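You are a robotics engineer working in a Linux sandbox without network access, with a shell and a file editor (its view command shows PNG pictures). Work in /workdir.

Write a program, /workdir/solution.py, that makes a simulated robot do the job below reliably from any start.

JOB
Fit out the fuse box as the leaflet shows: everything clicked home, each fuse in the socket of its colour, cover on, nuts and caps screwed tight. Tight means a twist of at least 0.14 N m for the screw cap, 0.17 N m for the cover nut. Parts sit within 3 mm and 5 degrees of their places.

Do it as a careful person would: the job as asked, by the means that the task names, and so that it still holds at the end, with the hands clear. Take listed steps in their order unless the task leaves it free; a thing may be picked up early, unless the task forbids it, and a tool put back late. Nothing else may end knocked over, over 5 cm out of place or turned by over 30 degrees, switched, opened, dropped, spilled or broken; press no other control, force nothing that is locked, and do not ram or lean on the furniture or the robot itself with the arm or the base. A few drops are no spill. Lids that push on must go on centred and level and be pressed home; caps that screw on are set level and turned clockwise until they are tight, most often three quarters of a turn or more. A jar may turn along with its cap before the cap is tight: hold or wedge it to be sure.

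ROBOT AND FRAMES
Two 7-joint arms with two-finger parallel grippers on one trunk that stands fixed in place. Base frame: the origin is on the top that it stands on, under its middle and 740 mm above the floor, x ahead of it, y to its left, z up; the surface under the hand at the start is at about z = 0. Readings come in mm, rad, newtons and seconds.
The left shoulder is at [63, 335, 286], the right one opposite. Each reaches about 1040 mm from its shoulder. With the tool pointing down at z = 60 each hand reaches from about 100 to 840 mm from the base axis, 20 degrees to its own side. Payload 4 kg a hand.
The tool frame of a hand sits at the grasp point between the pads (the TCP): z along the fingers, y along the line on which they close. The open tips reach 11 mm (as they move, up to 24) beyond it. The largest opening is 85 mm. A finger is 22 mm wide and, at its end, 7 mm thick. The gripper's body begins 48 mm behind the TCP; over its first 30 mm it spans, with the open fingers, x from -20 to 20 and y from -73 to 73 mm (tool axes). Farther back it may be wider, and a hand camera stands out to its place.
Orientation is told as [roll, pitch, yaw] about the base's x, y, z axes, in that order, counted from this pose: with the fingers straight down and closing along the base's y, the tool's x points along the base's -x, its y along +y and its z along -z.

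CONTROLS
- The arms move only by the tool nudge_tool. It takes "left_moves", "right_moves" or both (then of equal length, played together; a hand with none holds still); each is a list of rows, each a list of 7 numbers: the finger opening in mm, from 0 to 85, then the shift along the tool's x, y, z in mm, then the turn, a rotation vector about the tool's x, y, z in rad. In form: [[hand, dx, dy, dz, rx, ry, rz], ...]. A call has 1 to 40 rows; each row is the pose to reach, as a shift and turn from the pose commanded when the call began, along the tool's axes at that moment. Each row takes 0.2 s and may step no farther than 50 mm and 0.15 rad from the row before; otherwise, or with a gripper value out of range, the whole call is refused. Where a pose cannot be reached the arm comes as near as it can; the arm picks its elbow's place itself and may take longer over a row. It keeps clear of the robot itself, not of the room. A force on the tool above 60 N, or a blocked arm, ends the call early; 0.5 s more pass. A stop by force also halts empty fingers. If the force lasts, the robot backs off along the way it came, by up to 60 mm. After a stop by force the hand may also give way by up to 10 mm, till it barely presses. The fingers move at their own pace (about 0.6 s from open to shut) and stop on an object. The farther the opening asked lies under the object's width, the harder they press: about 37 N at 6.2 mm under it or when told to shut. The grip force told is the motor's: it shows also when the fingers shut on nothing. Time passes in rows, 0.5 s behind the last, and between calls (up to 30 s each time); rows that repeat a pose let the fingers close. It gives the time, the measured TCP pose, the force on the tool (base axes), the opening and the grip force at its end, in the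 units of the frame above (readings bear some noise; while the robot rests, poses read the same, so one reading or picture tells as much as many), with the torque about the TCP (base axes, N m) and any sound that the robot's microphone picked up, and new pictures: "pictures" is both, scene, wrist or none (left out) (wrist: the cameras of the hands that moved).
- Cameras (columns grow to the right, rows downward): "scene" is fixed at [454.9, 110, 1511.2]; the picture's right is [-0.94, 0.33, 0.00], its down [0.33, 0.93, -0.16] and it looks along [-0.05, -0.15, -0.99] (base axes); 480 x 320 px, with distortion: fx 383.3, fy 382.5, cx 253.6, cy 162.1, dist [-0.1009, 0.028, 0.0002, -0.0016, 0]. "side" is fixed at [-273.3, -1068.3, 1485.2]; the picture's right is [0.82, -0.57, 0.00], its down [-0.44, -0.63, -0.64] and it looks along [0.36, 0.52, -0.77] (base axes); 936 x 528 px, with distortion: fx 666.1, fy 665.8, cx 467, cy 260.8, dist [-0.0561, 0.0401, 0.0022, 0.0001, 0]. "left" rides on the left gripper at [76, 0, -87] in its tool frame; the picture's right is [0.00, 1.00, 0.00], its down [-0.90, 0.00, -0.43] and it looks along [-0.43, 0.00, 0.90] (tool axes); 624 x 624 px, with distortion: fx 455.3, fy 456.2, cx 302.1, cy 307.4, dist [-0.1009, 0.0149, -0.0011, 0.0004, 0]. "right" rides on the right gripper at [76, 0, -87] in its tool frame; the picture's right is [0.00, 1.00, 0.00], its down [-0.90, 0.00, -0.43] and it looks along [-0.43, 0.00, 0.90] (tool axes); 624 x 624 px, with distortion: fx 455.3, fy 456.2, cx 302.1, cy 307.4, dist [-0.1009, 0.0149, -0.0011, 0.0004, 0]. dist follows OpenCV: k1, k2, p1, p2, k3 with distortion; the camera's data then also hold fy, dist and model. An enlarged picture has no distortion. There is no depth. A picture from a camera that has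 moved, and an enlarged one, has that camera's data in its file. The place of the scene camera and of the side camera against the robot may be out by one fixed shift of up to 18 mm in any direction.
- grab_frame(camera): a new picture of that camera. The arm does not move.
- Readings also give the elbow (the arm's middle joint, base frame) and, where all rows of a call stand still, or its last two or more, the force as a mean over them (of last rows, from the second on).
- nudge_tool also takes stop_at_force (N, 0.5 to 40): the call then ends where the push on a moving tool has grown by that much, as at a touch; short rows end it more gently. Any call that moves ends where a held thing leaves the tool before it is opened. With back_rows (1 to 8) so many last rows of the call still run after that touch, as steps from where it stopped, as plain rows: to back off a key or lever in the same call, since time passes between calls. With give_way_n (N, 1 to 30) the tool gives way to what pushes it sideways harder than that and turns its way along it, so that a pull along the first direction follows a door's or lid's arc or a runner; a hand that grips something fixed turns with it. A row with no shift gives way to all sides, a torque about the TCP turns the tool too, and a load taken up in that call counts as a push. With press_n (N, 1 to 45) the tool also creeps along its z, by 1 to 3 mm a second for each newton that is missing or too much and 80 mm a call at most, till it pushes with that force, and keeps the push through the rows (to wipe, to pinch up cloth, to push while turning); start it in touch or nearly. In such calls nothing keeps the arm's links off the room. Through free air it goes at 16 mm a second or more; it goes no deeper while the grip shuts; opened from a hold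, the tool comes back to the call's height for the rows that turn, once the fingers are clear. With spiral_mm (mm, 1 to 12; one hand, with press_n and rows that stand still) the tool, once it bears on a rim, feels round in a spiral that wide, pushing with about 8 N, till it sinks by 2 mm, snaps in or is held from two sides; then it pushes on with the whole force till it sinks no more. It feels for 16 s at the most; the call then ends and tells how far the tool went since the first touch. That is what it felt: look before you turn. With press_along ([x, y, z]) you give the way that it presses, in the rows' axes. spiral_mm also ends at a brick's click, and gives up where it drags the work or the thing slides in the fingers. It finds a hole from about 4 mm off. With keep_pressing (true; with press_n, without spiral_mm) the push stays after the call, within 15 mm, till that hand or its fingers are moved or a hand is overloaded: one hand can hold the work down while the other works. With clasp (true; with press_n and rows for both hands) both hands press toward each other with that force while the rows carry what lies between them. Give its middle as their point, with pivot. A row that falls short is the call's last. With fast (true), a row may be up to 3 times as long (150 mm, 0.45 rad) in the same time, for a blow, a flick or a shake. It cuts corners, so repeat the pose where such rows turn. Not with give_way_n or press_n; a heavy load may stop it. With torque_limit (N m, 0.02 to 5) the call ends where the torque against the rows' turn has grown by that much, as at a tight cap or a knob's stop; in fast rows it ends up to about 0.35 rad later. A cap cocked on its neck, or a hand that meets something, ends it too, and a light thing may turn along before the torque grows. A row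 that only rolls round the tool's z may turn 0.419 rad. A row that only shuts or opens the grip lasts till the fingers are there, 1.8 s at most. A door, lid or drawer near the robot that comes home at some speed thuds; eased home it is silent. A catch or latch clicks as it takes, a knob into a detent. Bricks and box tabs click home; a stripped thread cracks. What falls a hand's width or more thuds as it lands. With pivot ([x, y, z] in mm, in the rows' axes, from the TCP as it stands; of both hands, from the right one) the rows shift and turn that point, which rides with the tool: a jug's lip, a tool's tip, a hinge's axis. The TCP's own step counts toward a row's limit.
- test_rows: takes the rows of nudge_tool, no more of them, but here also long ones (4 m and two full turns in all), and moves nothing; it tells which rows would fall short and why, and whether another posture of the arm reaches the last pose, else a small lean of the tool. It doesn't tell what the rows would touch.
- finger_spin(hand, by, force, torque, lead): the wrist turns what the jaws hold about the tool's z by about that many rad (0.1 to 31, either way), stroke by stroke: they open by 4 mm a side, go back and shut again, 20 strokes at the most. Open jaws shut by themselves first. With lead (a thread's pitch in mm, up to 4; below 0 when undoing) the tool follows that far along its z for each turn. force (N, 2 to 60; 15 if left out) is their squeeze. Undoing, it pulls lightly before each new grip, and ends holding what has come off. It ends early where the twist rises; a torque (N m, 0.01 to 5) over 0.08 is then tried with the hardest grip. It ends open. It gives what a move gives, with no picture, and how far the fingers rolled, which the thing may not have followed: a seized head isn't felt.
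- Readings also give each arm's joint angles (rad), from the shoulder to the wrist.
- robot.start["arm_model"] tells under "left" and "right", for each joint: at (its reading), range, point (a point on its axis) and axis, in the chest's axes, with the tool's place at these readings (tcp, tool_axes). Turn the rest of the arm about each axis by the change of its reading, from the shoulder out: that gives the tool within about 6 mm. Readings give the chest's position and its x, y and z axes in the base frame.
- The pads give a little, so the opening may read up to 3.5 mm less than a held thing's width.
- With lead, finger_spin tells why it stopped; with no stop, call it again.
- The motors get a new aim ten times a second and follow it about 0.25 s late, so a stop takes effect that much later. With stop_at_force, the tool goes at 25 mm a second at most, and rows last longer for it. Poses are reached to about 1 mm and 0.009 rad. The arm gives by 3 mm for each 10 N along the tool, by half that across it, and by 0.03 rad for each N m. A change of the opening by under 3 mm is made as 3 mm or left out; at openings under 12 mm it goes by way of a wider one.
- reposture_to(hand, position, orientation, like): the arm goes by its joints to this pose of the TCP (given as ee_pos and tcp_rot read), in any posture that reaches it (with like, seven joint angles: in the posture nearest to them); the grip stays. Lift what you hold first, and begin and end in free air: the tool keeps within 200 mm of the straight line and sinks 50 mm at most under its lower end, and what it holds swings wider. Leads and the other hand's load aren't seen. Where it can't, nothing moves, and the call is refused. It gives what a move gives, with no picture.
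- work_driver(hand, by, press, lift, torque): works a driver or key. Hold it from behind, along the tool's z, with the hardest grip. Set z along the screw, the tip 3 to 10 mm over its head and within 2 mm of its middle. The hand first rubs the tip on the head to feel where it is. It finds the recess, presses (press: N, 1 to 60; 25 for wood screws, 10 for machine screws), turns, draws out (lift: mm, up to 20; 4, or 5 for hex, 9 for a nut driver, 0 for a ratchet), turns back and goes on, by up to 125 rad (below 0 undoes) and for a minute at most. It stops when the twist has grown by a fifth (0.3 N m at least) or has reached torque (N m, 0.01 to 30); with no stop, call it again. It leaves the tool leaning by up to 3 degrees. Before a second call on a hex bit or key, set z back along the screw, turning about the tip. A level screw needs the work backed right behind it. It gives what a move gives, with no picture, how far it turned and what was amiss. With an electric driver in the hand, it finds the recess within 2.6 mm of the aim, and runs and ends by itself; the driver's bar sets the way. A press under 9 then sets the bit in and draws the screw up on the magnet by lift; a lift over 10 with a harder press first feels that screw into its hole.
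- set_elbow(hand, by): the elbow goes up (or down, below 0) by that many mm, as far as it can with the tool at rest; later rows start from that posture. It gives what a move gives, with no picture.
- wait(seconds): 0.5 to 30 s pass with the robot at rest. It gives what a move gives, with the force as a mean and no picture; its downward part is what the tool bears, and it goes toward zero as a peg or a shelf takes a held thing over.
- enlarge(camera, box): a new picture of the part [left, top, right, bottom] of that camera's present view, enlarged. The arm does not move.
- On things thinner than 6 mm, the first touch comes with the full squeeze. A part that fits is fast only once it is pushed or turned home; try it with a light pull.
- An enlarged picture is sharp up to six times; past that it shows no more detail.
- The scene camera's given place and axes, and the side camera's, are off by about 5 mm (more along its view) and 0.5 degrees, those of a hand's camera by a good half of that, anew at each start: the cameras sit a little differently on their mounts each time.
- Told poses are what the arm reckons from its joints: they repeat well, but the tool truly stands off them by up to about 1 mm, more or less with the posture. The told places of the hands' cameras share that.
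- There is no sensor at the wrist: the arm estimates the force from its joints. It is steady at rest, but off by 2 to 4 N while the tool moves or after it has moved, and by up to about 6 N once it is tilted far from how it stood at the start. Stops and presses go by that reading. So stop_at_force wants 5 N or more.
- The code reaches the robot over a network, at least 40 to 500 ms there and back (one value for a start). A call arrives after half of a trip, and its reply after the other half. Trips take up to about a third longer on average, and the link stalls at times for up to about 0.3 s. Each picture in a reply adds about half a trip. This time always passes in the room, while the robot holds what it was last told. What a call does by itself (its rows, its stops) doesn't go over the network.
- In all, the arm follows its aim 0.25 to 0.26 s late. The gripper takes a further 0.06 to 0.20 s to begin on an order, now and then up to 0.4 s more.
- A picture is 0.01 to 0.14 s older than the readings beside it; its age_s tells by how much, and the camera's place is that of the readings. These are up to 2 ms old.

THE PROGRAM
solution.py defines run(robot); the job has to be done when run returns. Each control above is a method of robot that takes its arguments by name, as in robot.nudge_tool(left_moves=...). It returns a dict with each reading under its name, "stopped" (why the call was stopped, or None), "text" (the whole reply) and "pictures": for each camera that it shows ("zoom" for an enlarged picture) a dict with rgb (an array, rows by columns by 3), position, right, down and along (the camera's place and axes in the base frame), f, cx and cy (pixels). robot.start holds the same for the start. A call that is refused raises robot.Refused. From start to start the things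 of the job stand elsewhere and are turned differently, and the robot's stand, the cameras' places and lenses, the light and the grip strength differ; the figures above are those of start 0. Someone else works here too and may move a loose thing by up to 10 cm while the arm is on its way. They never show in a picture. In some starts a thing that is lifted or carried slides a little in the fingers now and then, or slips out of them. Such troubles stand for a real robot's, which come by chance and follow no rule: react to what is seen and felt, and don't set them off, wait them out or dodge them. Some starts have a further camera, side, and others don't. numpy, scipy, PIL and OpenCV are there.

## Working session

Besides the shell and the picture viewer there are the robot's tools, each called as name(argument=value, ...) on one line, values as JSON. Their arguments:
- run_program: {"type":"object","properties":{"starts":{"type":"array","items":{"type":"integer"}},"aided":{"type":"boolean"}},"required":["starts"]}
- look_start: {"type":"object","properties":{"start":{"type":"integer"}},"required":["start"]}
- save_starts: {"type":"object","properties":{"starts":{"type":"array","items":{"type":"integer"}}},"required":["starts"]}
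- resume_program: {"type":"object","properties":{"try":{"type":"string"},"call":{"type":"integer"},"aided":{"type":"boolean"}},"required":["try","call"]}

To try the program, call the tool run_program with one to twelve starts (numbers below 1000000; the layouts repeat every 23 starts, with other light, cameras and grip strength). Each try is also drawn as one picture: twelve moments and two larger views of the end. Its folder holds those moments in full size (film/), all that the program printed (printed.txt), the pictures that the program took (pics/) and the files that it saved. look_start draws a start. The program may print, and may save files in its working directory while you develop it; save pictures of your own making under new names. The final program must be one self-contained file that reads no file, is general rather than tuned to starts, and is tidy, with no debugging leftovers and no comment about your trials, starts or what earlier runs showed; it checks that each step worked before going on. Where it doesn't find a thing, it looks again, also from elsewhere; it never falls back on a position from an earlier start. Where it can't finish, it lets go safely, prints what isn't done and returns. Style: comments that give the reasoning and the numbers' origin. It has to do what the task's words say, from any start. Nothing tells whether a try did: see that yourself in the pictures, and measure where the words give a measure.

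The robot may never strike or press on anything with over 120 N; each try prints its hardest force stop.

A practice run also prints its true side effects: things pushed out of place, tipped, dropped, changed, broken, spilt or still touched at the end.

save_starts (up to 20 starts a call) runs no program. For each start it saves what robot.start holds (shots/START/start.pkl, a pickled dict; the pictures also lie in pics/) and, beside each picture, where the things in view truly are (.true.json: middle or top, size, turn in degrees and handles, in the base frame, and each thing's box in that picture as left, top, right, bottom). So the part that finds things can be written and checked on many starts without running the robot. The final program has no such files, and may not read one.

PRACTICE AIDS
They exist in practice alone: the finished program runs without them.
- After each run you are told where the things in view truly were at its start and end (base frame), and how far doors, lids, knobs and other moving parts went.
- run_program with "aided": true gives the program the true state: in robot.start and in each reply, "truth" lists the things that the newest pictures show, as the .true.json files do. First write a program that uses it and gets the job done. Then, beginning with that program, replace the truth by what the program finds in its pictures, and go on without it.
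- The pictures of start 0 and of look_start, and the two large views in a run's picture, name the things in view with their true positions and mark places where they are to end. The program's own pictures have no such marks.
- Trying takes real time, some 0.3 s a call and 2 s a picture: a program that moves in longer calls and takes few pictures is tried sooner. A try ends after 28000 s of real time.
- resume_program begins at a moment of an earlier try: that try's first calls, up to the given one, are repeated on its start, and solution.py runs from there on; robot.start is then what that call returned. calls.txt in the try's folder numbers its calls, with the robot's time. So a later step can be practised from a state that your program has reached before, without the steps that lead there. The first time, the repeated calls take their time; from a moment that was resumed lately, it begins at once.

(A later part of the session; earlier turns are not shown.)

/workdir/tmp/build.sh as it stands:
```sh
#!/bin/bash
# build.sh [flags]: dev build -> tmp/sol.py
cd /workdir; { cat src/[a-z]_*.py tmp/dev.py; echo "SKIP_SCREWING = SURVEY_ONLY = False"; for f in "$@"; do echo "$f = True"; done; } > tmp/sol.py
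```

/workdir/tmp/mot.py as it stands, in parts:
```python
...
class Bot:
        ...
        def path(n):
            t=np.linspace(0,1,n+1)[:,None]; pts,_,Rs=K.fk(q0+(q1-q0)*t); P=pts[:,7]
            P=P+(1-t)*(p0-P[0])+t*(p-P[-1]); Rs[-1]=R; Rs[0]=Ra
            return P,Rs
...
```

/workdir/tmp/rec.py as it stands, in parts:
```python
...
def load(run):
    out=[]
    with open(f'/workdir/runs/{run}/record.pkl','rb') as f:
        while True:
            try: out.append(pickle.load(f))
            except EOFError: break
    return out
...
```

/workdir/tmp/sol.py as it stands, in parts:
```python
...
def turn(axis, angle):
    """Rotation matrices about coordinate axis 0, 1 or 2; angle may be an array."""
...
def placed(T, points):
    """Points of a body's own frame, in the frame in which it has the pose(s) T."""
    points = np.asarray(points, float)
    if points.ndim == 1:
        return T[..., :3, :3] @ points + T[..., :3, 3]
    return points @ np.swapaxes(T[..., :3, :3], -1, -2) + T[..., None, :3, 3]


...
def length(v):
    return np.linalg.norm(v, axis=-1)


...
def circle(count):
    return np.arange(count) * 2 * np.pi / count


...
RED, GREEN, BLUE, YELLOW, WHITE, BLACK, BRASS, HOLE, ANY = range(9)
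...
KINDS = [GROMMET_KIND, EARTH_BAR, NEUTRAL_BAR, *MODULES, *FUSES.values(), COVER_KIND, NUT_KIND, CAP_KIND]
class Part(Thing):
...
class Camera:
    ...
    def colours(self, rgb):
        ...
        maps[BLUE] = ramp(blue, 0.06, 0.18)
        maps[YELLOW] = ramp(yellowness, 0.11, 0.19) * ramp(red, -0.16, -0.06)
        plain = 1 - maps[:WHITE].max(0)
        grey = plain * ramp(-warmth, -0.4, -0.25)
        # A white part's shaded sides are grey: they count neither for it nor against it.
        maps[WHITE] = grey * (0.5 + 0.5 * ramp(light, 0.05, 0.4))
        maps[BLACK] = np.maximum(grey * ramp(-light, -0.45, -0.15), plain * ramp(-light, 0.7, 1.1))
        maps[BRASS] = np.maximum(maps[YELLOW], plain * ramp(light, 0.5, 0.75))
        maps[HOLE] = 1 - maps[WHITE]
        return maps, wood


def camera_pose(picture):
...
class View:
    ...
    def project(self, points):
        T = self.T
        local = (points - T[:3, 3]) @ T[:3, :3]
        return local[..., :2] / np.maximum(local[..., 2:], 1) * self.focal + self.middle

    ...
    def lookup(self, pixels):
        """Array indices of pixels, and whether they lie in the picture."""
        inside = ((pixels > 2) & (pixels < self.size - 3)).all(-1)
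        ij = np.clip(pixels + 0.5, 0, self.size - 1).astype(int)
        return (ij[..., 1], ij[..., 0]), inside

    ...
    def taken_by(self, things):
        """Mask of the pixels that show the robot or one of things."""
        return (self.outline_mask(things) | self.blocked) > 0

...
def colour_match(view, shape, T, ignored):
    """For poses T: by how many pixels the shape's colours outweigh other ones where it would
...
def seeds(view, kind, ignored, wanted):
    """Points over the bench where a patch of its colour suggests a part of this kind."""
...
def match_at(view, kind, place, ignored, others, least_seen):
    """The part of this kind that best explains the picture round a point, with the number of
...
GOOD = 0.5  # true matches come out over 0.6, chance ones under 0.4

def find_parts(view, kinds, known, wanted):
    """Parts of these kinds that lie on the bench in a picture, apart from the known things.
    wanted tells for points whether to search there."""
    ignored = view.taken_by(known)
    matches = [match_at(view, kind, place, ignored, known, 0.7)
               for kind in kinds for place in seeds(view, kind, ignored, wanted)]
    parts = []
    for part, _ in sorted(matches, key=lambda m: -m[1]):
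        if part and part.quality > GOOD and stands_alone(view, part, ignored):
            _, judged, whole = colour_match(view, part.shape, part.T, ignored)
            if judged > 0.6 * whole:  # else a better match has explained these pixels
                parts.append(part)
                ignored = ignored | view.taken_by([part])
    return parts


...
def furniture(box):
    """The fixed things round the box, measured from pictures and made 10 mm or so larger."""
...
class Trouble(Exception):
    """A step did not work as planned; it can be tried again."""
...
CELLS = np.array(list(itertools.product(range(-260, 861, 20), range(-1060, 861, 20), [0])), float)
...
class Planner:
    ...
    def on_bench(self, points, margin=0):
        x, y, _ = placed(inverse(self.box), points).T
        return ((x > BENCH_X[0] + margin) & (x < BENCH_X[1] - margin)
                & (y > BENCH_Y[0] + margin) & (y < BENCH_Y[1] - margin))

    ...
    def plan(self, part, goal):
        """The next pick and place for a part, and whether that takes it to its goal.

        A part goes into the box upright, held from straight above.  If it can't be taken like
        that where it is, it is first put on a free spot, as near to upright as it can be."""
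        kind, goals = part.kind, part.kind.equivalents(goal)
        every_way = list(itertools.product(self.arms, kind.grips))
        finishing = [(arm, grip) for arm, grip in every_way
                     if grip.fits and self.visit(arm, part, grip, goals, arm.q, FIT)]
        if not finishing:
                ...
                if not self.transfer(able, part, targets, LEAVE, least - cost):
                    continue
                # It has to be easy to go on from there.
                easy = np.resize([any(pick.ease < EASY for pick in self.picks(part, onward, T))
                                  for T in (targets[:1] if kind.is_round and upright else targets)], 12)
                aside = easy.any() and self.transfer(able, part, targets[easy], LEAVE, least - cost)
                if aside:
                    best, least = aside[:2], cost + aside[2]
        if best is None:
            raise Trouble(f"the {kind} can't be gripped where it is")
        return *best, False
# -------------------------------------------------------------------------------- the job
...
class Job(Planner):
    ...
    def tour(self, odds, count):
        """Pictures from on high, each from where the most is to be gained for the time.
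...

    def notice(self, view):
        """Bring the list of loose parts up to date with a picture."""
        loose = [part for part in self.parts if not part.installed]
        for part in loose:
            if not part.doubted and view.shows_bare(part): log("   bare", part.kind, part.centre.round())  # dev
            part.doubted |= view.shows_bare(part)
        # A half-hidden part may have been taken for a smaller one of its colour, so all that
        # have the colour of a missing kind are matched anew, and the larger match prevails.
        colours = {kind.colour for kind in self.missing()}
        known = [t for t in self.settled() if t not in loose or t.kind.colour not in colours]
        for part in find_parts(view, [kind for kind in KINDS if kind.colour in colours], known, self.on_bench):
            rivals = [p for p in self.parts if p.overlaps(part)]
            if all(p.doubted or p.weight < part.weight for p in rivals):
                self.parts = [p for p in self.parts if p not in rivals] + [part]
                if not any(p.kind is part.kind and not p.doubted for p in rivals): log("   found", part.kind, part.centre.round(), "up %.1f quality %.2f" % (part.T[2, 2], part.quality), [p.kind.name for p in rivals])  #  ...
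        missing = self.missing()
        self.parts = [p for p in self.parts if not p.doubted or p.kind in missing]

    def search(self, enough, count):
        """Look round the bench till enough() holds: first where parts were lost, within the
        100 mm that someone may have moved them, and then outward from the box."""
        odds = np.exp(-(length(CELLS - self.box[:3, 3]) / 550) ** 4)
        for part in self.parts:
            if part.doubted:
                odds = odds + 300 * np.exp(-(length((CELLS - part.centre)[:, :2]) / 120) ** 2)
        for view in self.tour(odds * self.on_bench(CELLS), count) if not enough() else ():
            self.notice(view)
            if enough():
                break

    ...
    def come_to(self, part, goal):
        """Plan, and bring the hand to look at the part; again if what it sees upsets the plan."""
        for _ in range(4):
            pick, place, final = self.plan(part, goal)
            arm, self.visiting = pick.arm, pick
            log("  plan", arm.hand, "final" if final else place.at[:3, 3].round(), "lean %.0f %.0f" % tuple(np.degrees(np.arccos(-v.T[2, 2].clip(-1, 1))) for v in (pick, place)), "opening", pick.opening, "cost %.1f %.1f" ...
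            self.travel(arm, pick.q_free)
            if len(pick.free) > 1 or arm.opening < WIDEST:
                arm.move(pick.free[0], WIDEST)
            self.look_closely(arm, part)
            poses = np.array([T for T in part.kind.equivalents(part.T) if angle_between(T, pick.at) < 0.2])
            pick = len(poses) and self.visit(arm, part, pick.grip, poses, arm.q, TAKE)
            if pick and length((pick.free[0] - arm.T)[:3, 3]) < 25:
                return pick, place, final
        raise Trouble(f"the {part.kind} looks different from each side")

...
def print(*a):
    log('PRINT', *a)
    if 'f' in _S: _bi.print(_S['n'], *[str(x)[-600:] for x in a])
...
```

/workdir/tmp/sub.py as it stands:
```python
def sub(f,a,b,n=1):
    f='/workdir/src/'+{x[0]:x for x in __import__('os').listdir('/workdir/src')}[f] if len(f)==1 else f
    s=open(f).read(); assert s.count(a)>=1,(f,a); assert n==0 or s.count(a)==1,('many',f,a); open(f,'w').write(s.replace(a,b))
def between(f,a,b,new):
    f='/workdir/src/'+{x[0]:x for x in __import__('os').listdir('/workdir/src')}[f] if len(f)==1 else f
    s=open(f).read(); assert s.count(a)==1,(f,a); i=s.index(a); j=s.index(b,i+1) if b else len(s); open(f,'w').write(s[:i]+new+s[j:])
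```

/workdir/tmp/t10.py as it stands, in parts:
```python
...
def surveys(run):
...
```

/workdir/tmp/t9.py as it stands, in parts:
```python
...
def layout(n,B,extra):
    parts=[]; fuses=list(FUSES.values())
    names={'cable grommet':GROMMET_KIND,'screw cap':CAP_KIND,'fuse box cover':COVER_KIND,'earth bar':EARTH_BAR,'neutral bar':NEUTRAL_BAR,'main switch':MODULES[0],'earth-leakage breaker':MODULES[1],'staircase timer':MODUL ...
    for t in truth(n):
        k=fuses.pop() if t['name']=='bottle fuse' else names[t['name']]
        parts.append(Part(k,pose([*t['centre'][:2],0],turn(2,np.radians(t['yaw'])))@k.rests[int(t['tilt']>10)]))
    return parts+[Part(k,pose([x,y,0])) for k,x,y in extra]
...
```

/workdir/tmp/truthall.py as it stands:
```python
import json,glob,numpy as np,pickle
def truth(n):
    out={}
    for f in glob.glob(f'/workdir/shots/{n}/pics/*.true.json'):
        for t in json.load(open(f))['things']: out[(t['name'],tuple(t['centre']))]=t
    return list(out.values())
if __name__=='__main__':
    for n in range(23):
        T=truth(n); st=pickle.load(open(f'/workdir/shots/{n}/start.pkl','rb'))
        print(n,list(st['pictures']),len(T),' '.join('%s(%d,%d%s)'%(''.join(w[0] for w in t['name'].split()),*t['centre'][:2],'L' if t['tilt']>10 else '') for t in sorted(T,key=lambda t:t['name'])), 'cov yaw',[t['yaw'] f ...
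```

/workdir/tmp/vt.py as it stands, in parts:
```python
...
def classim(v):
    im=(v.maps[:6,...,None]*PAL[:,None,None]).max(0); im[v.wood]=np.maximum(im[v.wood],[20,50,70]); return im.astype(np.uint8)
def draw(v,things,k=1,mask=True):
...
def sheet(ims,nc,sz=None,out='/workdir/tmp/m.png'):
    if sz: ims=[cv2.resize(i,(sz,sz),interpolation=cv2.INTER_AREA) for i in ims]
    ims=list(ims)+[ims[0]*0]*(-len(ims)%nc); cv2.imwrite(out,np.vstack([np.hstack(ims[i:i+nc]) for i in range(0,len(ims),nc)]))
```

```bash
cd /workdir/tmp; cat > t12.py <<'E'
from t10 import *
from truthall import truth
import sol,glob,copy
cases=[]
for f in sorted(glob.glob('/workdir/runs/017*/layout.pkl')):
    run=f.split('/')[-2]; R,box,views=surveys(run); parts=pickle.load(open(f,'rb'))[1]; T=[np.array(t['centre']) for t in truth(int(run.split('start')[1])) if t['name']=='bottle fuse']
    for name,P,q in parts:
        if 'fuse' not in name: continue
        k=[k for k in KINDS if k.name==name][0]; c=placed(P,k.shape.centre); c2=min(T,key=lambda t:length(t-c))
        if length(c2-c)>10: continue
        for i,v in list(views.items())[:14]:
            ig=v.taken_by(furniture(box)); Q=c+28*np.vstack([turn(2,circle(16))[:,:,0],[0,0,0]]); idx,ins=v.lookup(v.project(Q))
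            if not ins.all() or ig[idx].any(): continue
            S=seeds(v,k,ig,lambda P:length((P-c)[:,:2])<60)
            r=[match_at(v,k,s,ig,[],.7)[0] for s in S]; q=max([p.quality for p in r if p and length(p.centre-c2)<8],default=0)
            cases.append((q,run,i,name,v,Part(k,P,q),len(S)))
ims=[]
for q,run,i,name,v,p,n in sorted(cases,key=lambda c:c[0])[:12]:
    sc,j,w=colour_match(v,p.shape,p.T,v.taken_by([])); print(run,i,name,'%.2f'%q,n,'colour %.2f'%(sc/j))
    u=v.project(p.centre).astype(int)+40; 
    for im in (draw(v,[]),classim(v)): ims.append(cv2.resize(cv2.copyMakeBorder(im,40,40,40,40,0)[u[1]-30:u[1]+30,u[0]-30:u[0]+30],None,fx=3,fy=3,interpolation=0))
sheet(ims,8)
E
time python t12.py
```

```text
017_start7 4 red fuse 0.00 1 colour 0.04
017_start9 26 green fuse 0.00 1 colour -0.13
017_start9 22 red fuse 0.00 1 colour -0.04
017_start9 26 red fuse 0.00 1 colour -0.16
017_start2 35 red fuse 0.03 1 colour -0.12
017_start9 26 blue fuse 0.05 1 colour 0.28
017_start4 31 red fuse 0.06 1 colour 0.26
017_start4 38 red fuse 0.11 1 colour 0.16
017_start4 38 blue fuse 0.34 1 colour 0.80
017_start9 28 green fuse 0.49 2 colour 0.29
017_start9 20 green fuse 0.49 1 colour 0.28
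017_start9 22 green fuse 0.50 2 colour 0.20
real	0m8.294s
user	0m7.782s
sys	0m1.064s
```

View /workdir/tmp/m.png

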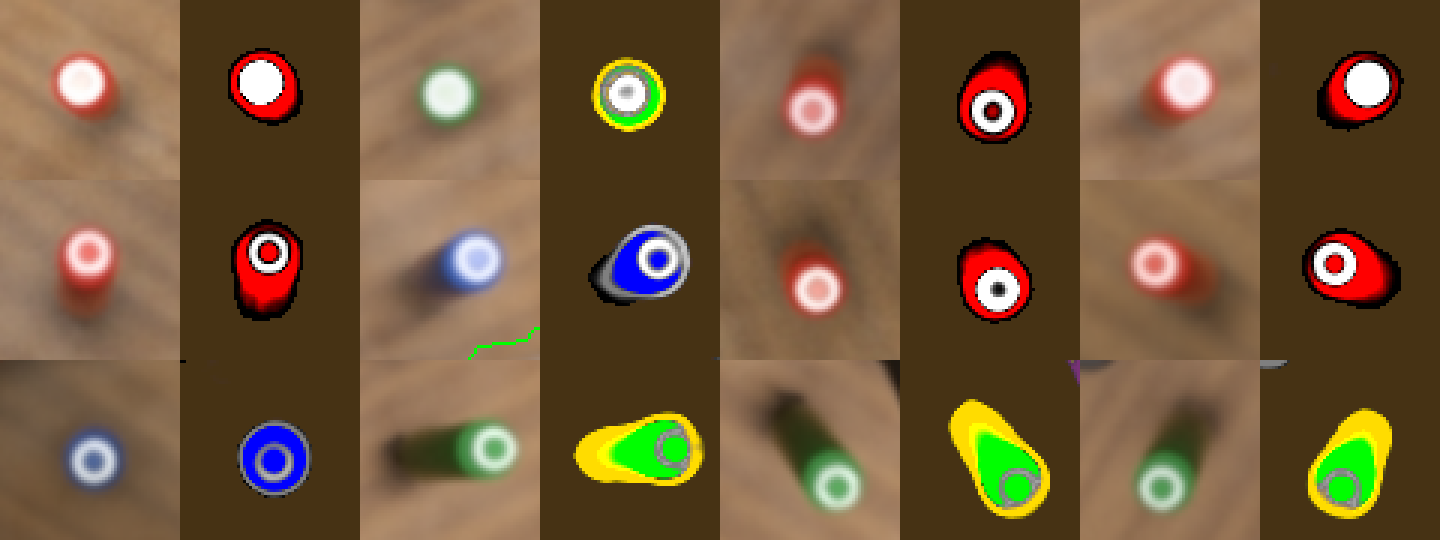

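```bash
cd /workdir; python - <<'E'
import sys; sys.path.insert(0,'tmp')
from sub import *
sub('d','''        maps[HOLE] = 1 - maps[WHITE]
''','''        maps[HOLE] = 1 - maps[WHITE]
        # Blur, shade and glare spoil a colour, so only wood counts fully against it.
        maps[:WHITE] = np.maximum(maps[:WHITE], 0.35 * ~wood)
''')
E
bash tmp/build.sh SKIP_SCREWING; cd tmp; python t12.py; (python t11.py '017_start[0-3]' > a.txt & python t11.py '017_start[479]' > b.txt; wait; cat a.txt b.txt)
```

```text
017_start9 26 green fuse 0.08 1 colour 0.13
017_start9 26 red fuse 0.14 1 colour 0.17
017_start9 22 red fuse 0.29 1 colour 0.23
017_start7 4 red fuse 0.34 1 colour 0.35
017_start9 26 blue fuse 0.40 1 colour 0.42
017_start4 38 red fuse 0.42 1 colour 0.34
017_start2 35 red fuse 0.47 1 colour 0.16
017_start4 31 red fuse 0.48 1 colour 0.47
017_start4 8 blue fuse 0.50 1 colour 0.49
017_start4 38 blue fuse 0.55 1 colour 0.82
017_start4 40 blue fuse 0.57 1 colour 0.53
017_start4 8 green fuse 0.61 2 colour 0.52
MISS 017_start0 30 fuse [ 226. -461.   25.]
BAD 017_start2 29 grommet [241. 321.  13.] up 0 q 0.55 d 0
BAD 017_start2 31 green fuse [507. -33.  10.] up 0 q 0.51 d 7
MISS 017_start2 35 fuse [ 148. -168.   25.]
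MISS 017_start2 35 cap [ 419. -396.   17.]
{'ok': 193, 'bad': 2, 'miss': 3, 't': 206.258394241333, 'views': 39}
{'bell transformer': [0.77, 0.79, 0.8], 'neutral bar': [0.58, 0.69, 0.89], 'earth bar': [0.65, 0.66, 0.93], 'cap': [0.54, 0.58, 0.7], 'nut': [0.61, 0.68, 0.81], 'grommet': [0.63, 0.78, 0.84], 'fuse': [0.63, 0.73, 0.82], 'cover': [0.94, 0.94, 0.98], 'timer': [0.85, 0.87, 0.92], 'earth-leakage breaker': [0.66, 0.69, 0.8], 'main switch': [0.75, 0.79, 0.85]}
MISS 017_start4 8 fuse [355. -93.  25.]
MISS 017_start4 31 fuse [ 340. -281.   25.]
MISS 017_start4 38 fuse [ 340. -281.   25.]
MISS 017_start7 4 fuse [205. -30.  25.]
MISS 017_start7 26 main switch [ 295. -376.   18.]
MISS 017_start9 22 fuse [ 165. -296.   25.]
MISS 017_start9 26 fuse [ 183. -173.   25.]
MISS 017_start9 26 fuse [ 165. -296.   25.]
MISS 017_start9 26 fuse [ 132. -385.   25.]
MISS 017_start9 26 earth bar [ 365. -420.    7.]
{'ok': 196, 'bad': 0, 'miss': 10, 't': 162.64744877815247, 'views': 38}
{'main switch': [0.7, 0.73, 0.86], 'earth-leakage breaker': [0.61, 0.62, 0.78], 'earth bar': [0.68, 0.78, 0.96], 'neutral bar': [0.53, 0.64, 0.91], 'nut': [0.56, 0.69, 0.78], 'cap': [0.55, 0.6, 0.67], 'fuse': [0.55, 0.66, 0.81], 'grommet': [0.56, 0.61, 0.78], 'timer': [0.78, 0.79, 0.87], 'bell transformer': [0.65, 0.67, 0.73], 'cover': [0.88, 0.91, 0.96]}
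```

```bash
cd /workdir; python - <<'E'
import sys; sys.path.insert(0,'tmp')
from sub import *
sub('d','def find_parts(view, kinds, known, wanted):','def find_parts(view, kinds, known, wanted, least=GOOD):')
sub('d','wanted tells for points whether to search there."""','wanted tells for points whether to search there; least is the quality asked for."""')
sub('d','part.quality > GOOD and','part.quality > least and')
sub('i','def notice(self, view):','def notice(self, view, least=GOOD):')
sub('i','''        for part in find_parts(view, [kind for kind in KINDS if kind.colour in colours], known, self.on_bench):
''','''        kinds = [kind for kind in KINDS if kind.colour in colours]
        for part in find_parts(view, kinds, known, self.on_bench, least):
''')
sub('i','''        for view in self.tour(odds * self.on_bench(CELLS), count) if not enough() else ():
            self.notice(view)
''','''        for i, view in enumerate(self.tour(odds * self.on_bench(CELLS), 0 if enough() else count)):
            # After a whole round, poorer matches have to do; the close look will sort them out.
            self.notice(view, GOOD if i < 9 else 0.35)
''')
sub('i','''            pick, place, final = self.plan(part, goal)
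''','''            plan = self.plan(part, goal)
            if plan is None:
                part.doubted = True  # it or its neighbours may have been misjudged
                raise Trouble(f"the {part.kind} can't be gripped where it is")
            pick, place, final = plan
''')
sub('h','''        if best is None:
            raise Trouble(f"the {kind} can't be gripped where it is")
        return *best, False''','''        return best and (*best, False)''')
sub('h','''"""The next pick and place for a part, and whether that takes it to its goal.''','''"""The next pick and place for a part, and whether that takes it to its goal; or None.''')
E
bash tmp/build.sh; cp tmp/sol.py solution.py; cd tmp; python fake.py | tail -5
```

```text
  16   38.5    box 60 [0. 0. 0.] [323.  16.   0.] support 1.00
  18   44.4    box 330 [0. 0. 0.] [323.  16.   0.] support 1.00
  21   53.0    box 210 [0. 0. 0.] [323.  16.   0.] support 1.00
  21   53.0    mount [0. 0. 0.] [0. 0. 0.] box [323.  16.   0.] 0.0 misfit [ 0.  0.  0. -0. -0.  0. -0. -0.  0.  0.  0. -0.  0.  0.  0.  0.  0. -0.  0.  0.  0.  0.  0.  0.]
128.5433024994787 36 3.3288018703460693
```

run_program(starts=[1,5,6,8,11,20])

```text
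start 1: the program ran to its end; ended at 216 s after 92 calls; force stops 0; side effects: grommet is still touched; picture: runs/018_start1/film.png
truly, at the start (base frame, mm): bottle fuse middle [477.0, -1.0, 25.0], turned -14.0 degrees; bottle fuse middle [552.0, -402.0, 25.0], turned 10.0 degrees; bottle fuse middle [270.0, -346.0, 25.0], turned -57.0 degrees; bottle fuse middle [234.0, -238.0, 25.0], turned 129.0 degrees; fuse box cover middle [334.0, 345.0, 35.0], turned -98.0 degrees; screw cap middle [470.0, -251.0, 17.0], turned -18.0 degrees; screw cap middle [543.0, -245.0, 17.0], turned -65.0 degrees; screw cap middle [291.0, -255.0, 17.0], turned 175.0 degrees; screw cap middle [618.0, -273.0, 17.0], turned 108.0 degrees; main switch middle [162.0, -415.0, 18.0], turned -24.0 degrees; earth-leakage breaker middle [118.0, -64.0, 18.0], turned 179.0 degrees; staircase timer middle [473.0, -492.0, 18.0], turned -67.0 degrees; bell transformer middle [47.0, -171.0, 18.0], turned 97.0 degrees; neutral bar middle [480.0, -383.0, 7.0], turned -71.0 degrees; earth bar middle [149.0, -202.0, 7.0], turned 177.0 degrees; cable grommet middle [73.0, 250.0, 13.0], turned 44.0 degrees
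truly, at the end (base frame, mm): bottle fuse middle [477.0, -1.0, 25.0], turned -14.0 degrees; bottle fuse middle [552.0, -402.0, 25.0], turned 10.0 degrees; bottle fuse middle [270.0, -346.0, 25.0], turned -57.0 degrees; bottle fuse middle [234.0, -238.0, 25.0], turned 129.0 degrees; fuse box cover middle [334.0, 345.0, 35.0], turned -98.0 degrees; screw cap middle [470.0, -251.0, 17.0], turned -18.0 degrees; screw cap middle [543.0, -245.0, 17.0], turned -65.0 degrees; screw cap middle [291.0, -255.0, 17.0], turned 175.0 degrees; screw cap middle [618.0, -273.0, 17.0], turned 108.0 degrees; main switch middle [162.0, -415.0, 18.0], turned -24.0 degrees; earth-leakage breaker middle [118.0, -64.0, 18.0], turned 179.0 degrees; staircase timer middle [473.0, -492.0, 18.0], turned -67.0 degrees; bell transformer middle [47.0, -171.0, 18.0], turned 97.0 degrees; neutral bar middle [480.0, -383.0, 7.0], turned -71.0 degrees; earth bar middle [149.0, -202.0, 7.0], turned 177.0 degrees; cable grommet middle [478.0, -331.0, 1129.0], turned -81.0 degrees
74 grommet: the right hand fell short of its aim (None)
75 grommet: the right hand fell short of its aim (None)
76 grommet: the right hand fell short of its aim (None)
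77 grommet: the right hand fell short of its aim (None)
78 grommet: the right hand fell short of its aim (None)
79 grommet: the right hand fell short of its aim (None)
80 grommet: the right hand fell short of its aim (None)
81 grommet: the right hand fell short of its aim (None)
82 grommet: the right hand fell short of its aim (None)
83 grommet: the right hand fell short of its aim (None)
84 grommet: the right hand fell short of its aim (None)
85 grommet: the right hand fell short of its aim (None)
86 grommet: the right hand fell short of its aim (None)
87 grommet: the right hand fell short of its aim (None)
88 grommet: the right hand fell short of its aim (None)
89 grommet: the right hand fell short of its aim (None)
89 Not done: grommet, grommet, earth bar, neutral bar, main switch, earth-leakage breaker, timer, bell transformer, green fuse, red fuse, blue fuse, yellow fuse, cover, nut, nut, cap, cap, cap, cap
92 END sim 216 real 312

start 5: the program ran to its end; ended at 417 s after 177 calls; force stops 0; side effects: none; picture: runs/018_start5/film.png
truly, at the start (base frame, mm): bottle fuse middle [506.0, 133.0, 25.0], turned 121.0 degrees; bottle fuse middle [288.0, -222.0, 25.0], turned -26.0 degrees; bottle fuse middle [246.0, 83.0, 25.0], turned 23.0 degrees; bottle fuse middle [710.0, -58.0, 25.0], turned -109.0 degrees; fuse box cover middle [424.0, 510.0, 35.0], turned -93.0 degrees; screw cap middle [516.0, 186.0, 17.0], turned 84.0 degrees; screw cap middle [705.0, -193.0, 17.0], turned 142.0 degrees; screw cap middle [375.0, -304.0, 17.0], turned 153.0 degrees; screw cap middle [590.0, -244.0, 17.0], turned 68.0 degrees; main switch middle [507.0, -339.0, 18.0], turned 77.0 degrees; earth-leakage breaker middle [133.0, 198.0, 18.0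], turned 111.0 degrees; staircase timer middle [366.0, -177.0, 18.0], turned -89.0 degrees; bell transformer middle [278.0, -92.0, 18.0], turned -83.0 degrees; neutral bar middle [120.0, -75.0, 7.0], turned -171.0 degrees; earth bar middle [189.0, 1.0, 7.0], turned 39.0 degrees; cable grommet middle [153.0, 465.0, 13.0], turned 27.0 degrees
truly, at the end (base frame, mm): bottle fuse middle [506.0, 133.0, 25.0], turned 121.0 degrees; bottle fuse middle [288.0, -222.0, 25.0], turned -26.0 degrees; bottle fuse middle [246.0, 83.0, 25.0], turned 23.0 degrees; bottle fuse middle [710.0, -58.0, 25.0], turned -109.0 degrees; fuse box cover middle [424.0, 510.0, 35.0], turned -93.0 degrees; screw cap middle [516.0, 186.0, 17.0], turned 84.0 degrees; screw cap middle [705.0, -193.0, 17.0], turned 142.0 degrees; screw cap middle [375.0, -304.0, 17.0], turned 153.0 degrees; screw cap middle [590.0, -244.0, 17.0], turned 68.0 degrees; main switch middle [507.0, -339.0, 18.0], turned 77.0 degrees; earth-leakage breaker middle [133.0, 198.0, 18.0], turned 111.0 degrees; staircase timer middle [366.0, -177.0, 18.0], turned -89.0 degrees; bell transformer middle [278.0, -92.0, 18.0], turned -83.0 degrees; neutral bar middle [120.0, -75.0, 7.0], turned -171.0 degrees; earth bar middle [189.0, 1.0, 7.0], turned 39.0 degrees; cable grommet middle [395.0, 223.0, 30.0], turned 20.0 degrees
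76 grommet: the grommet has been moved
137 grommet: the grommet slipped out of the fingers
146 grommet: no hand reaches the place of the grommet
152 grommet: no hand reaches the place of the grommet
158 grommet: no hand reaches the place of the grommet
164 grommet: no hand reaches the place of the grommet
170 grommet: no hand reaches the place of the grommet
176 grommet: no hand reaches the place of the grommet
176 Not done: grommet, grommet, earth bar, neutral bar, main switch, earth-leakage breaker, timer, bell transformer, green fuse, red fuse, blue fuse, yellow fuse, cover, nut, nut, cap, cap, cap, cap
177 END sim 417 real 595

start 6: the program ran to its end; ended at 422 s after 221 calls; force stops 0; side effects: none; picture: runs/018_start6/film.png
truly, at the start (base frame, mm): bottle fuse middle [365.0, -49.0, 25.0], turned -55.0 degrees; bottle fuse middle [389.0, -175.0, 25.0], turned 7.0 degrees; bottle fuse middle [439.0, -292.0, 25.0], turned 63.0 degrees; bottle fuse middle [201.0, -166.0, 25.0], turned -65.0 degrees; fuse box cover middle [531.0, 555.0, 35.0], turned -30.0 degrees; screw cap middle [320.0, -288.0, 17.0], turned 103.0 degrees; screw cap middle [300.0, -43.0, 17.0], turned 136.0 degrees; screw cap middle [521.0, -116.0, 17.0], turned 20.0 degrees; screw cap middle [699.0, -159.0, 17.0], turned -10.0 degrees; main switch middle [164.0, -65.0, 18.0], turned 51.0 degrees; earth-leakage breaker middle [150.0, 76.0, 18.0], turned -170.0 degrees; staircase timer middle [117.0, -202.0, 18.0], turned -35.0 degrees; bell transformer middle [299.0, -158.0, 18.0], turned -118.0 degrees; neutral bar middle [523.0, -354.0, 7.0], turned -132.0 degrees; earth bar middle [155.0, 194.0, 7.0], turned 92.0 degrees; cable grommet middle [252.0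, 387.0, 13.0], turned -15.0 degrees
truly, at the end (base frame, mm): bottle fuse middle [365.0, -49.0, 25.0], turned -55.0 degrees; bottle fuse middle [389.0, -175.0, 25.0], turned 7.0 degrees; bottle fuse middle [439.0, -292.0, 25.0], turned 63.0 degrees; bottle fuse middle [201.0, -166.0, 25.0], turned -65.0 degrees; fuse box cover middle [531.0, 555.0, 35.0], turned -30.0 degrees; screw cap middle [320.0, -288.0, 17.0], turned 103.0 degrees; screw cap middle [300.0, -43.0, 17.0], turned 136.0 degrees; screw cap middle [521.0, -116.0, 17.0], turned 20.0 degrees; screw cap middle [699.0, -159.0, 17.0], turned -10.0 degrees; main switch middle [164.0, -65.0, 18.0], turned 51.0 degrees; earth-leakage breaker middle [150.0, 76.0, 18.0], turned -170.0 degrees; staircase timer middle [117.0, -202.0, 18.0], turned -35.0 degrees; bell transformer middle [299.0, -158.0, 18.0], turned -118.0 degrees; neutral bar middle [523.0, -354.0, 7.0], turned -132.0 degrees; earth bar middle [40.0, 140.0, 7.0], turned 150.0 degrees; cable grommet middle [395.0, 165.0, 30.0], turned -1.0 degrees
219 Not done: earth bar, neutral bar, main switch, earth-leakage breaker, timer, bell transformer, green fuse, red fuse, blue fuse, yellow fuse, cover, nut, nut, cap, cap, cap, cap
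221 END sim 422 real 574

start 8: the program ran to its end; ended at 608 s after 304 calls; force stops 0; side effects: stair timer is still touched; picture: runs/018_start8/film.png
truly, at the start (base frame, mm): bottle fuse middle [509.0, -267.0, 25.0], turned 104.0 degrees; bottle fuse middle [246.0, -79.0, 25.0], turned 79.0 degrees; bottle fuse middle [297.0, -359.0, 25.0], turned 81.0 degrees; bottle fuse middle [540.0, -423.0, 25.0], turned 119.0 degrees; fuse box cover middle [444.0, 398.0, 35.0], turned 100.0 degrees; screw cap middle [632.0, -265.0, 17.0], turned -47.0 degrees; screw cap middle [363.0, -366.0, 17.0], turned 143.0 degrees; screw cap middle [566.0, -235.0, 17.0], turned 132.0 degrees; screw cap middle [530.0, -167.0, 17.0], turned -169.0 degrees; main switch middle [412.0, -469.0, 18.0], turned 69.0 degrees; earth-leakage breaker middle [334.0, -181.0, 38.0], turned -96.0 degrees; staircase timer middle [207.0, -416.0, 18.0], turned -79.0 degrees; bell transformer middle [362.0, -255.0, 34.0], turned -106.0 degrees; neutral bar middle [115.0, -61.0, 7.0], turned 91.0 degrees; earth bar middle [155.0, -166.0, 7.0], turned -63.0 degrees; cable grommet middle [252.0, 412.0, 13.0], turned -141.0 degrees
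truly, at the end (base frame, mm): bottle fuse middle [509.0, -267.0, 25.0], turned 104.0 degrees; bottle fuse middle [246.0, -79.0, 25.0], turned 79.0 degrees; bottle fuse middle [297.0, -359.0, 25.0], turned 81.0 degrees; bottle fuse middle [540.0, -423.0, 25.0], turned 119.0 degrees; fuse box cover middle [444.0, 398.0, 35.0], turned 100.0 degrees; screw cap middle [632.0, -265.0, 17.0], turned -47.0 degrees; screw cap middle [363.0, -366.0, 17.0], turned 143.0 degrees; screw cap middle [566.0, -235.0, 17.0], turned 132.0 degrees; screw cap middle [530.0, -167.0, 17.0], turned -169.0 degrees; main switch middle [325.0, 73.0, 58.0], turned -90.0 degrees; earth-leakage breaker middle [325.0, 34.0, 57.0], turned -90.0 degrees; staircase timer middle [495.0, -329.0, 1135.0], turned -53.0 degrees; bell transformer middle [362.0, -255.0, 34.0], turned -106.0 degrees; neutral bar middle [325.0, 118.0, 30.0], turned -91.0 degrees; earth bar middle [325.0, -88.0, 30.0], turned 90.0 degrees; cable grommet middle [395.0, -43.0, 30.0], turned -82.0 degrees
275 timer: the right arm finds no clear way
299 timer: the right arm finds no clear way
299 timer: there is no room to put the timer down
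299 timer: there is no room to put the timer down
299 timer: there is no room to put the timer down
299 timer: there is no room to put the timer down
299 timer: there is no room to put the timer down
299 timer: there is no room to put the timer down
299 timer: there is no room to put the timer down
299 timer: there is no room to put the timer down
299 timer: there is no room to put the timer down
299 timer: there is no room to put the timer down
299 timer: there is no room to put the timer down
299 timer: there is no room to put the timer down
299 timer: there is no room to put the timer down
299 Not done: timer, bell transformer, green fuse, red fuse, blue fuse, yellow fuse, cover, nut, nut, cap, cap, cap, cap
304 END sim 608 real 787

start 11: the program ran to its end; ended at 232 s after 107 calls; force stops 0; side effects: grommet is still touched; picture: runs/018_start11/film.png
truly, at the start (base frame, mm): bottle fuse middle [473.0, -294.0, 25.0], turned 5.0 degrees; bottle fuse middle [537.0, -505.0, 25.0], turned -170.0 degrees; bottle fuse middle [653.0, -515.0, 25.0], turned 175.0 degrees; bottle fuse middle [476.0, -143.0, 25.0], turned -114.0 degrees; fuse box cover middle [371.0, 140.0, 35.0], turned -83.0 degrees; screw cap middle [600.0, -436.0, 17.0], turned 142.0 degrees; screw cap middle [596.0, -591.0, 17.0], turned -129.0 degrees; screw cap middle [160.0, -256.0, 17.0], turned -130.0 degrees; screw cap middle [460.0, -687.0, 17.0], turned 148.0 degrees; main switch middle [306.0, -670.0, 18.0], turned -120.0 degrees; earth-leakage breaker middle [59.0, -448.0, 18.0], turned -90.0 degrees; staircase timer middle [109.0, -629.0, 18.0], turned 1.0 degrees; bell transformer middle [294.0, -545.0, 18.0], turned 129.0 degrees; neutral bar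 middle [268.0, -434.0, 7.0], turned 174.0 degrees; earth bar middle [186.0, -360.0, 7.0], turned 36.0 degrees; cable grommet middle [202.0, 187.0, 13.0], turned -142.0 degrees
truly, at the end (base frame, mm): bottle fuse middle [473.0, -294.0, 25.0], turned 5.0 degrees; bottle fuse middle [537.0, -505.0, 25.0], turned -170.0 degrees; bottle fuse middle [653.0, -515.0, 25.0], turned 175.0 degrees; bottle fuse middle [476.0, -143.0, 25.0], turned -114.0 degrees; fuse box cover middle [371.0, 140.0, 35.0], turned -83.0 degrees; screw cap middle [600.0, -436.0, 17.0], turned 142.0 degrees; screw cap middle [596.0, -591.0, 17.0], turned -129.0 degrees; screw cap middle [160.0, -256.0, 17.0], turned -130.0 degrees; screw cap middle [460.0, -687.0, 17.0], turned 148.0 degrees; main switch middle [306.0, -670.0, 18.0], turned -120.0 degrees; earth-leakage breaker middle [59.0, -448.0, 18.0], turned -90.0 degrees; staircase timer middle [109.0, -629.0, 18.0], turned 1.0 degrees; bell transformer middle [294.0, -545.0, 18.0], turned 129.0 degrees; neutral bar middle [268.0, -434.0, 7.0], turned 174.0 degrees; earth bar middle [186.0, -360.0, 7.0], turned 36.0 degrees; cable grommet middle [345.0, -185.0, 30.0], turned -143.0 degrees
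90 grommet: the right hand fell short of its aim (None)
91 grommet: the right hand fell short of its aim (None)
92 grommet: the right hand fell short of its aim (None)
93 grommet: the right hand fell short of its aim (None)
94 grommet: the right hand fell short of its aim (None)
95 grommet: the right hand fell short of its aim (None)
96 grommet: the right hand fell short of its aim (None)
97 grommet: the right hand fell short of its aim (None)
98 grommet: the right hand fell short of its aim (None)
99 grommet: the right hand fell short of its aim (None)
100 grommet: the right hand fell short of its aim (None)
101 grommet: the right hand fell short of its aim (None)
102 grommet: the right hand fell short of its aim (None)
103 grommet: the right hand fell short of its aim (None)
104 grommet: the right hand fell short of its aim (None)
105 grommet: the right hand fell short of its aim (None)
105 Not done: grommet, earth bar, neutral bar, main switch, earth-leakage breaker, timer, bell transformer, green fuse, red fuse, blue fuse, yellow fuse, cover, nut, nut, cap, cap, cap, cap
107 END sim 231 real 317

start 20: the program ran to its end; ended at 156 s after 46 calls; force stops 0; side effects: none; picture: runs/018_start20/film.png
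truly, at the start (base frame, mm): bottle fuse middle [309.0, -629.0, 25.0], turned -88.0 degrees; bottle fuse middle [139.0, -403.0, 25.0], turned 10.0 degrees; bottle fuse middle [-32.0, -379.0, 25.0], turned 62.0 degrees; bottle fuse middle [382.0, -471.0, 25.0], turned -90.0 degrees; fuse box cover middle [271.0, 212.0, 35.0], turned -71.0 degrees; screw cap middle [358.0, -362.0, 17.0], turned 176.0 degrees; screw cap middle [517.0, -461.0, 17.0], turned 93.0 degrees; screw cap middle [225.0, -673.0, 17.0], turned 146.0 degrees; screw cap middle [226.0, -546.0, 17.0], turned -84.0 degrees; main switch middle [127.0, -509.0, 38.0], turned -90.0 degrees; earth-leakage breaker middle [227.0, -419.0, 18.0], turned 166.0 degrees; staircase timer middle [133.0, -682.0, 18.0], turned 109.0 degrees; bell transformer middle [400.0, -678.0, 18.0], turned 158.0 degrees; neutral bar middle [-33.0, -541.0, 7.0], turned -154.0 degrees; earth bar middle [-29.0, -256.0, 7.0], turned 119.0 degrees; cable grommet middle [-100.0, -71.0, 13.0], turned 165.0 degrees
truly, at the end (base frame, mm): bottle fuse middle [309.0, -629.0, 25.0], turned -88.0 degrees; bottle fuse middle [139.0, -403.0, 25.0], turned 10.0 degrees; bottle fuse middle [-32.0, -379.0, 25.0], turned 62.0 degrees; bottle fuse middle [382.0, -471.0, 25.0], turned -90.0 degrees; fuse box cover middle [271.0, 212.0, 35.0], turned -71.0 degrees; screw cap middle [358.0, -362.0, 17.0], turned 176.0 degrees; screw cap middle [517.0, -461.0, 17.0], turned 93.0 degrees; screw cap middle [225.0, -673.0, 17.0], turned 146.0 degrees; screw cap middle [226.0, -546.0, 17.0], turned -84.0 degrees; main switch middle [127.0, -509.0, 38.0], turned -90.0 degrees; earth-leakage breaker middle [227.0, -419.0, 18.0], turned 166.0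 degrees; staircase timer middle [133.0, -682.0, 18.0], turned 109.0 degrees; bell transformer middle [400.0, -678.0, 18.0], turned 158.0 degrees; neutral bar middle [-33.0, -541.0, 7.0], turned -154.0 degrees; earth bar middle [-29.0, -256.0, 7.0], turned 119.0 degrees; cable grommet middle [-100.0, -71.0, 13.0], turned 165.0 degrees
45 grommet: the left arm finds no clear way
45 grommet: the left arm finds no clear way
45 grommet: the left arm finds no clear way
45 grommet: the left arm finds no clear way
45 grommet: the left arm finds no clear way
45 grommet: the left arm finds no clear way
45 grommet: the left arm finds no clear way
45 grommet: the left arm finds no clear way
45 Not done: grommet, grommet, grommet, earth bar, neutral bar, main switch, earth-leakage breaker, timer, bell transformer, green fuse, red fuse, blue fuse, yellow fuse, cover, nut, nut, cap, cap, cap, cap
46 END sim 156 real 192
```

```bash
cd /workdir; for s in 1 11; do echo == $s; grep -v PRINT runs/018_start$s/log.txt | tail -9 | cut -c1-170; done; python tmp/rec.py 018_start1 70 75; python tmp/rec.py 018_start11 88 91; echo == 20; grep -v "PRINT\|found" runs/018_start20/log.txt | tail -22 | cut -c1-170 | uniq | head -30
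```

```text
== 1
  60  177.7    held tight [-0.63 -1.08 -0.  ] [-0.  0. -0.] support 0.53
  60  177.7    box [-0.2   0.01  0.2 ] support 0.71
  62  180.3    touch 17.7 [0.4 0.1] grip 24.8
  63  181.8    pressed 16.1 [ 0.6 -0.3] [-5.3 -9.3 31.9] ['None', 'snap']
  66  184.6    check [ 0.5  0.7 -1.2] 0.000 support 0.89
  66  184.6 STEP grommet real 260
  66  184.6   plan right [140. 180.   0.] lean 15 15 opening 41.0 cost 3.3 2.5
  69  189.9    close look (array([-1.5,  0.1, -0. ]), 'up 1.0 quality 0.88')
  71  191.8    last look [ 0.1  0.1 -0.1] 0.000 support 0.75 colour 0.84
== 11
  76  188.9    held tight [-1.08 -0.25 -0.  ] [0. 0. 0.] support 0.62
  76  188.9    box [-0.08  0.35 -0.15] support 0.65
  78  192.1    touch 17.8 [0.4 0.5] grip 24.9
  79  193.9    pressed 16.4 [0.6 0.4] [-3.9 -2.5 31.5] ['None', 'snap']
  82  197.6    check [ 0.6  0.1 -1.1] 0.000 support 0.92
  82  197.6 STEP grommet real 265
  82  197.6   plan right [120. 120.   0.] lean 15 15 opening 41.0 cost 5.2 2.6
  85  204.0    close look (array([ 2.9, -0.2, -0. ]), 'up 1.0 quality 0.78')
  87  206.3    last look [ 0.3  0.  -0.1] 0.000 support 0.94 colour 0.95
70 nudge right {'right_moves': '3 rows last [41.0, 0.63, 1.32, 79.75, -0.0, 0.0, -0.0]'} 
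      t 191.8 pos [66.7, 237.8, 55.1] rot [0.0, -0.26, 1.044] F [-2.1, -0.1, 1.1] open 41.2 0.1 | None None
71 grab_frame right
72 nudge right {'right_moves': '3 rows last [41.0, -0.07, -0.03, 30.2, -0.0, -0.0, 0.0]', 'stop_at_force': 8} 
      t 193.9 pos [69.8, 244.6, 26.6] rot [0.0, -0.258, 1.044] F [-1.3, -0.2, 1.3] open 41.2 0.1 | None None
73 nudge right {'right_moves': '1 rows last [0.0, 0.0, 0.0, 0.0, 0.0, 0.0, 0.0]'} 
      t 195.1 pos [69.8, 244.5, 26.6] rot [0.0, -0.26, 1.044] F [-1.4, -0.2, 1.2] open 24.5 33.2 | None None
74 nudge right {'right_moves': '4 rows last [0.0, -28.4, 0.03, -106.33, 0.0, 0.0, -0.0]'} 
      t 196.3 pos [70.3, 245.1, 88.0] rot [0.0, -0.26, 1.044] F [-1.0, -0.9, 0.4] open 24.5 33.7 | None None
75 nudge right {'right_moves': '4 rows last [0.0, -28.28, 0.0, -106.3, -0.0, 0.0, 0.0]'} 
      t 197.1 pos [70.3, 244.9, 87.5] rot [0.0, -0.26, 1.044] F [-1.0, -1.0, 0.4] open 24.5 33.8 | None None
88 nudge right {'right_moves': '3 rows last [41.0, -0.28, 0.09, 30.1, -0.0, -0.0, -0.0]', 'stop_at_force': 8} 
      t 208.7 pos [126.5, 239.0, 27.5] rot [0.002, 0.258, -0.26] F [2.3, -0.1, 2.1] open 40.9 0.2 | None None
89 nudge right {'right_moves': '1 rows last [0.0, 0.0, 0.0, 0.0, 0.0, 0.0, 0.0]'} 
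      t 210.0 pos [126.7, 238.8, 27.3] rot [0.002, 0.258, -0.26] F [2.0, 0.0, 2.0] open 24.9 40.4 | None None
90 nudge right {'right_moves': '4 rows last [0.0, 28.75, -0.09, -106.23, 0.0, 0.0, 0.0]'} 
      t 211.5 pos [126.4, 239.3, 127.5] rot [-0.002, 0.264, -0.264] F [1.3, 0.8, 1.5] open 24.9 40.3 | None None
91 nudge right {'right_moves': '4 rows last [0.0, 28.7, -0.21, -106.19, 0.0, 0.0, 0.0]'} 
      t 212.5 pos [126.5, 239.0, 126.7] rot [-0.002, 0.264, -0.262] F [1.3, 0.8, 1.5] open 24.9 40.6 | None None
== 20
  11   27.8    box 270 [-0. -0.  0.] [ 223.4 -182.2    2.4] support 0.88
  14   36.8    box 0 [ 0. -0.  0.] [ 223.8 -184.5    2.4] support 0.92
  16   41.8    box 90 [0. 0. 0.] [ 226.5 -184.3    2.4] support 0.91
  16   41.8    mount [ 1.31 -1.71  2.38] [-0.8 -0.9 -0. ] box [ 224.9 -183.2    0. ] 0.0006 misfit [ 0.1 -0.1  0.1 -0.3 -0.1  0.1  0.1  0.2 -0.  -0.   0.1 -0.1 -0.1  0.3 
  22   61.0    box 120 [-0.    0.01  0.  ] [ 223.7 -185.     0.9] support 0.93
  25   70.7    box 240 [-0. -0.  0.] [ 225.6 -186.     1. ] support 0.92
  25   70.7    mount [ 0.11 -0.48  0.93] [-4.6 -2.1  0. ] box [ 225. -185.    0.] 0.0035 misfit [ 0.   0.  -0.1 -0.  -0.   0.1 -0.3  0.1 -0.   0.1  0.1  0.   0.  -0.2  0.
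  44  145.7 STEP grommet real 180
  44  145.7 SURVEY 20 missing [] colours (1, 0, 2, 3) least q 0.61
  44  145.7   plan left final lean 0 0 opening 41.0 cost 5.4 16.0
  45  151.9   plan left final lean 0 0 opening 41.0 cost 6.0 14.9
  45  151.9   plan left final lean 0 0 opening 41.0 cost 7.5 13.3
  45  151.9   plan left final lean 0 0 opening 41.0 cost 8.8 15.2
  45  151.9   plan left final lean 0 0 opening 41.0 cost 9.0 13.0
  45  151.9   plan left final lean 0 0 opening 41.0 cost 10.4 15.7
  45  151.9   plan left final lean 0 0 opening 41.0 cost 10.9 16.9
  45  151.9   plan left final lean 0 0 opening 41.0 cost 10.9 15.4
```

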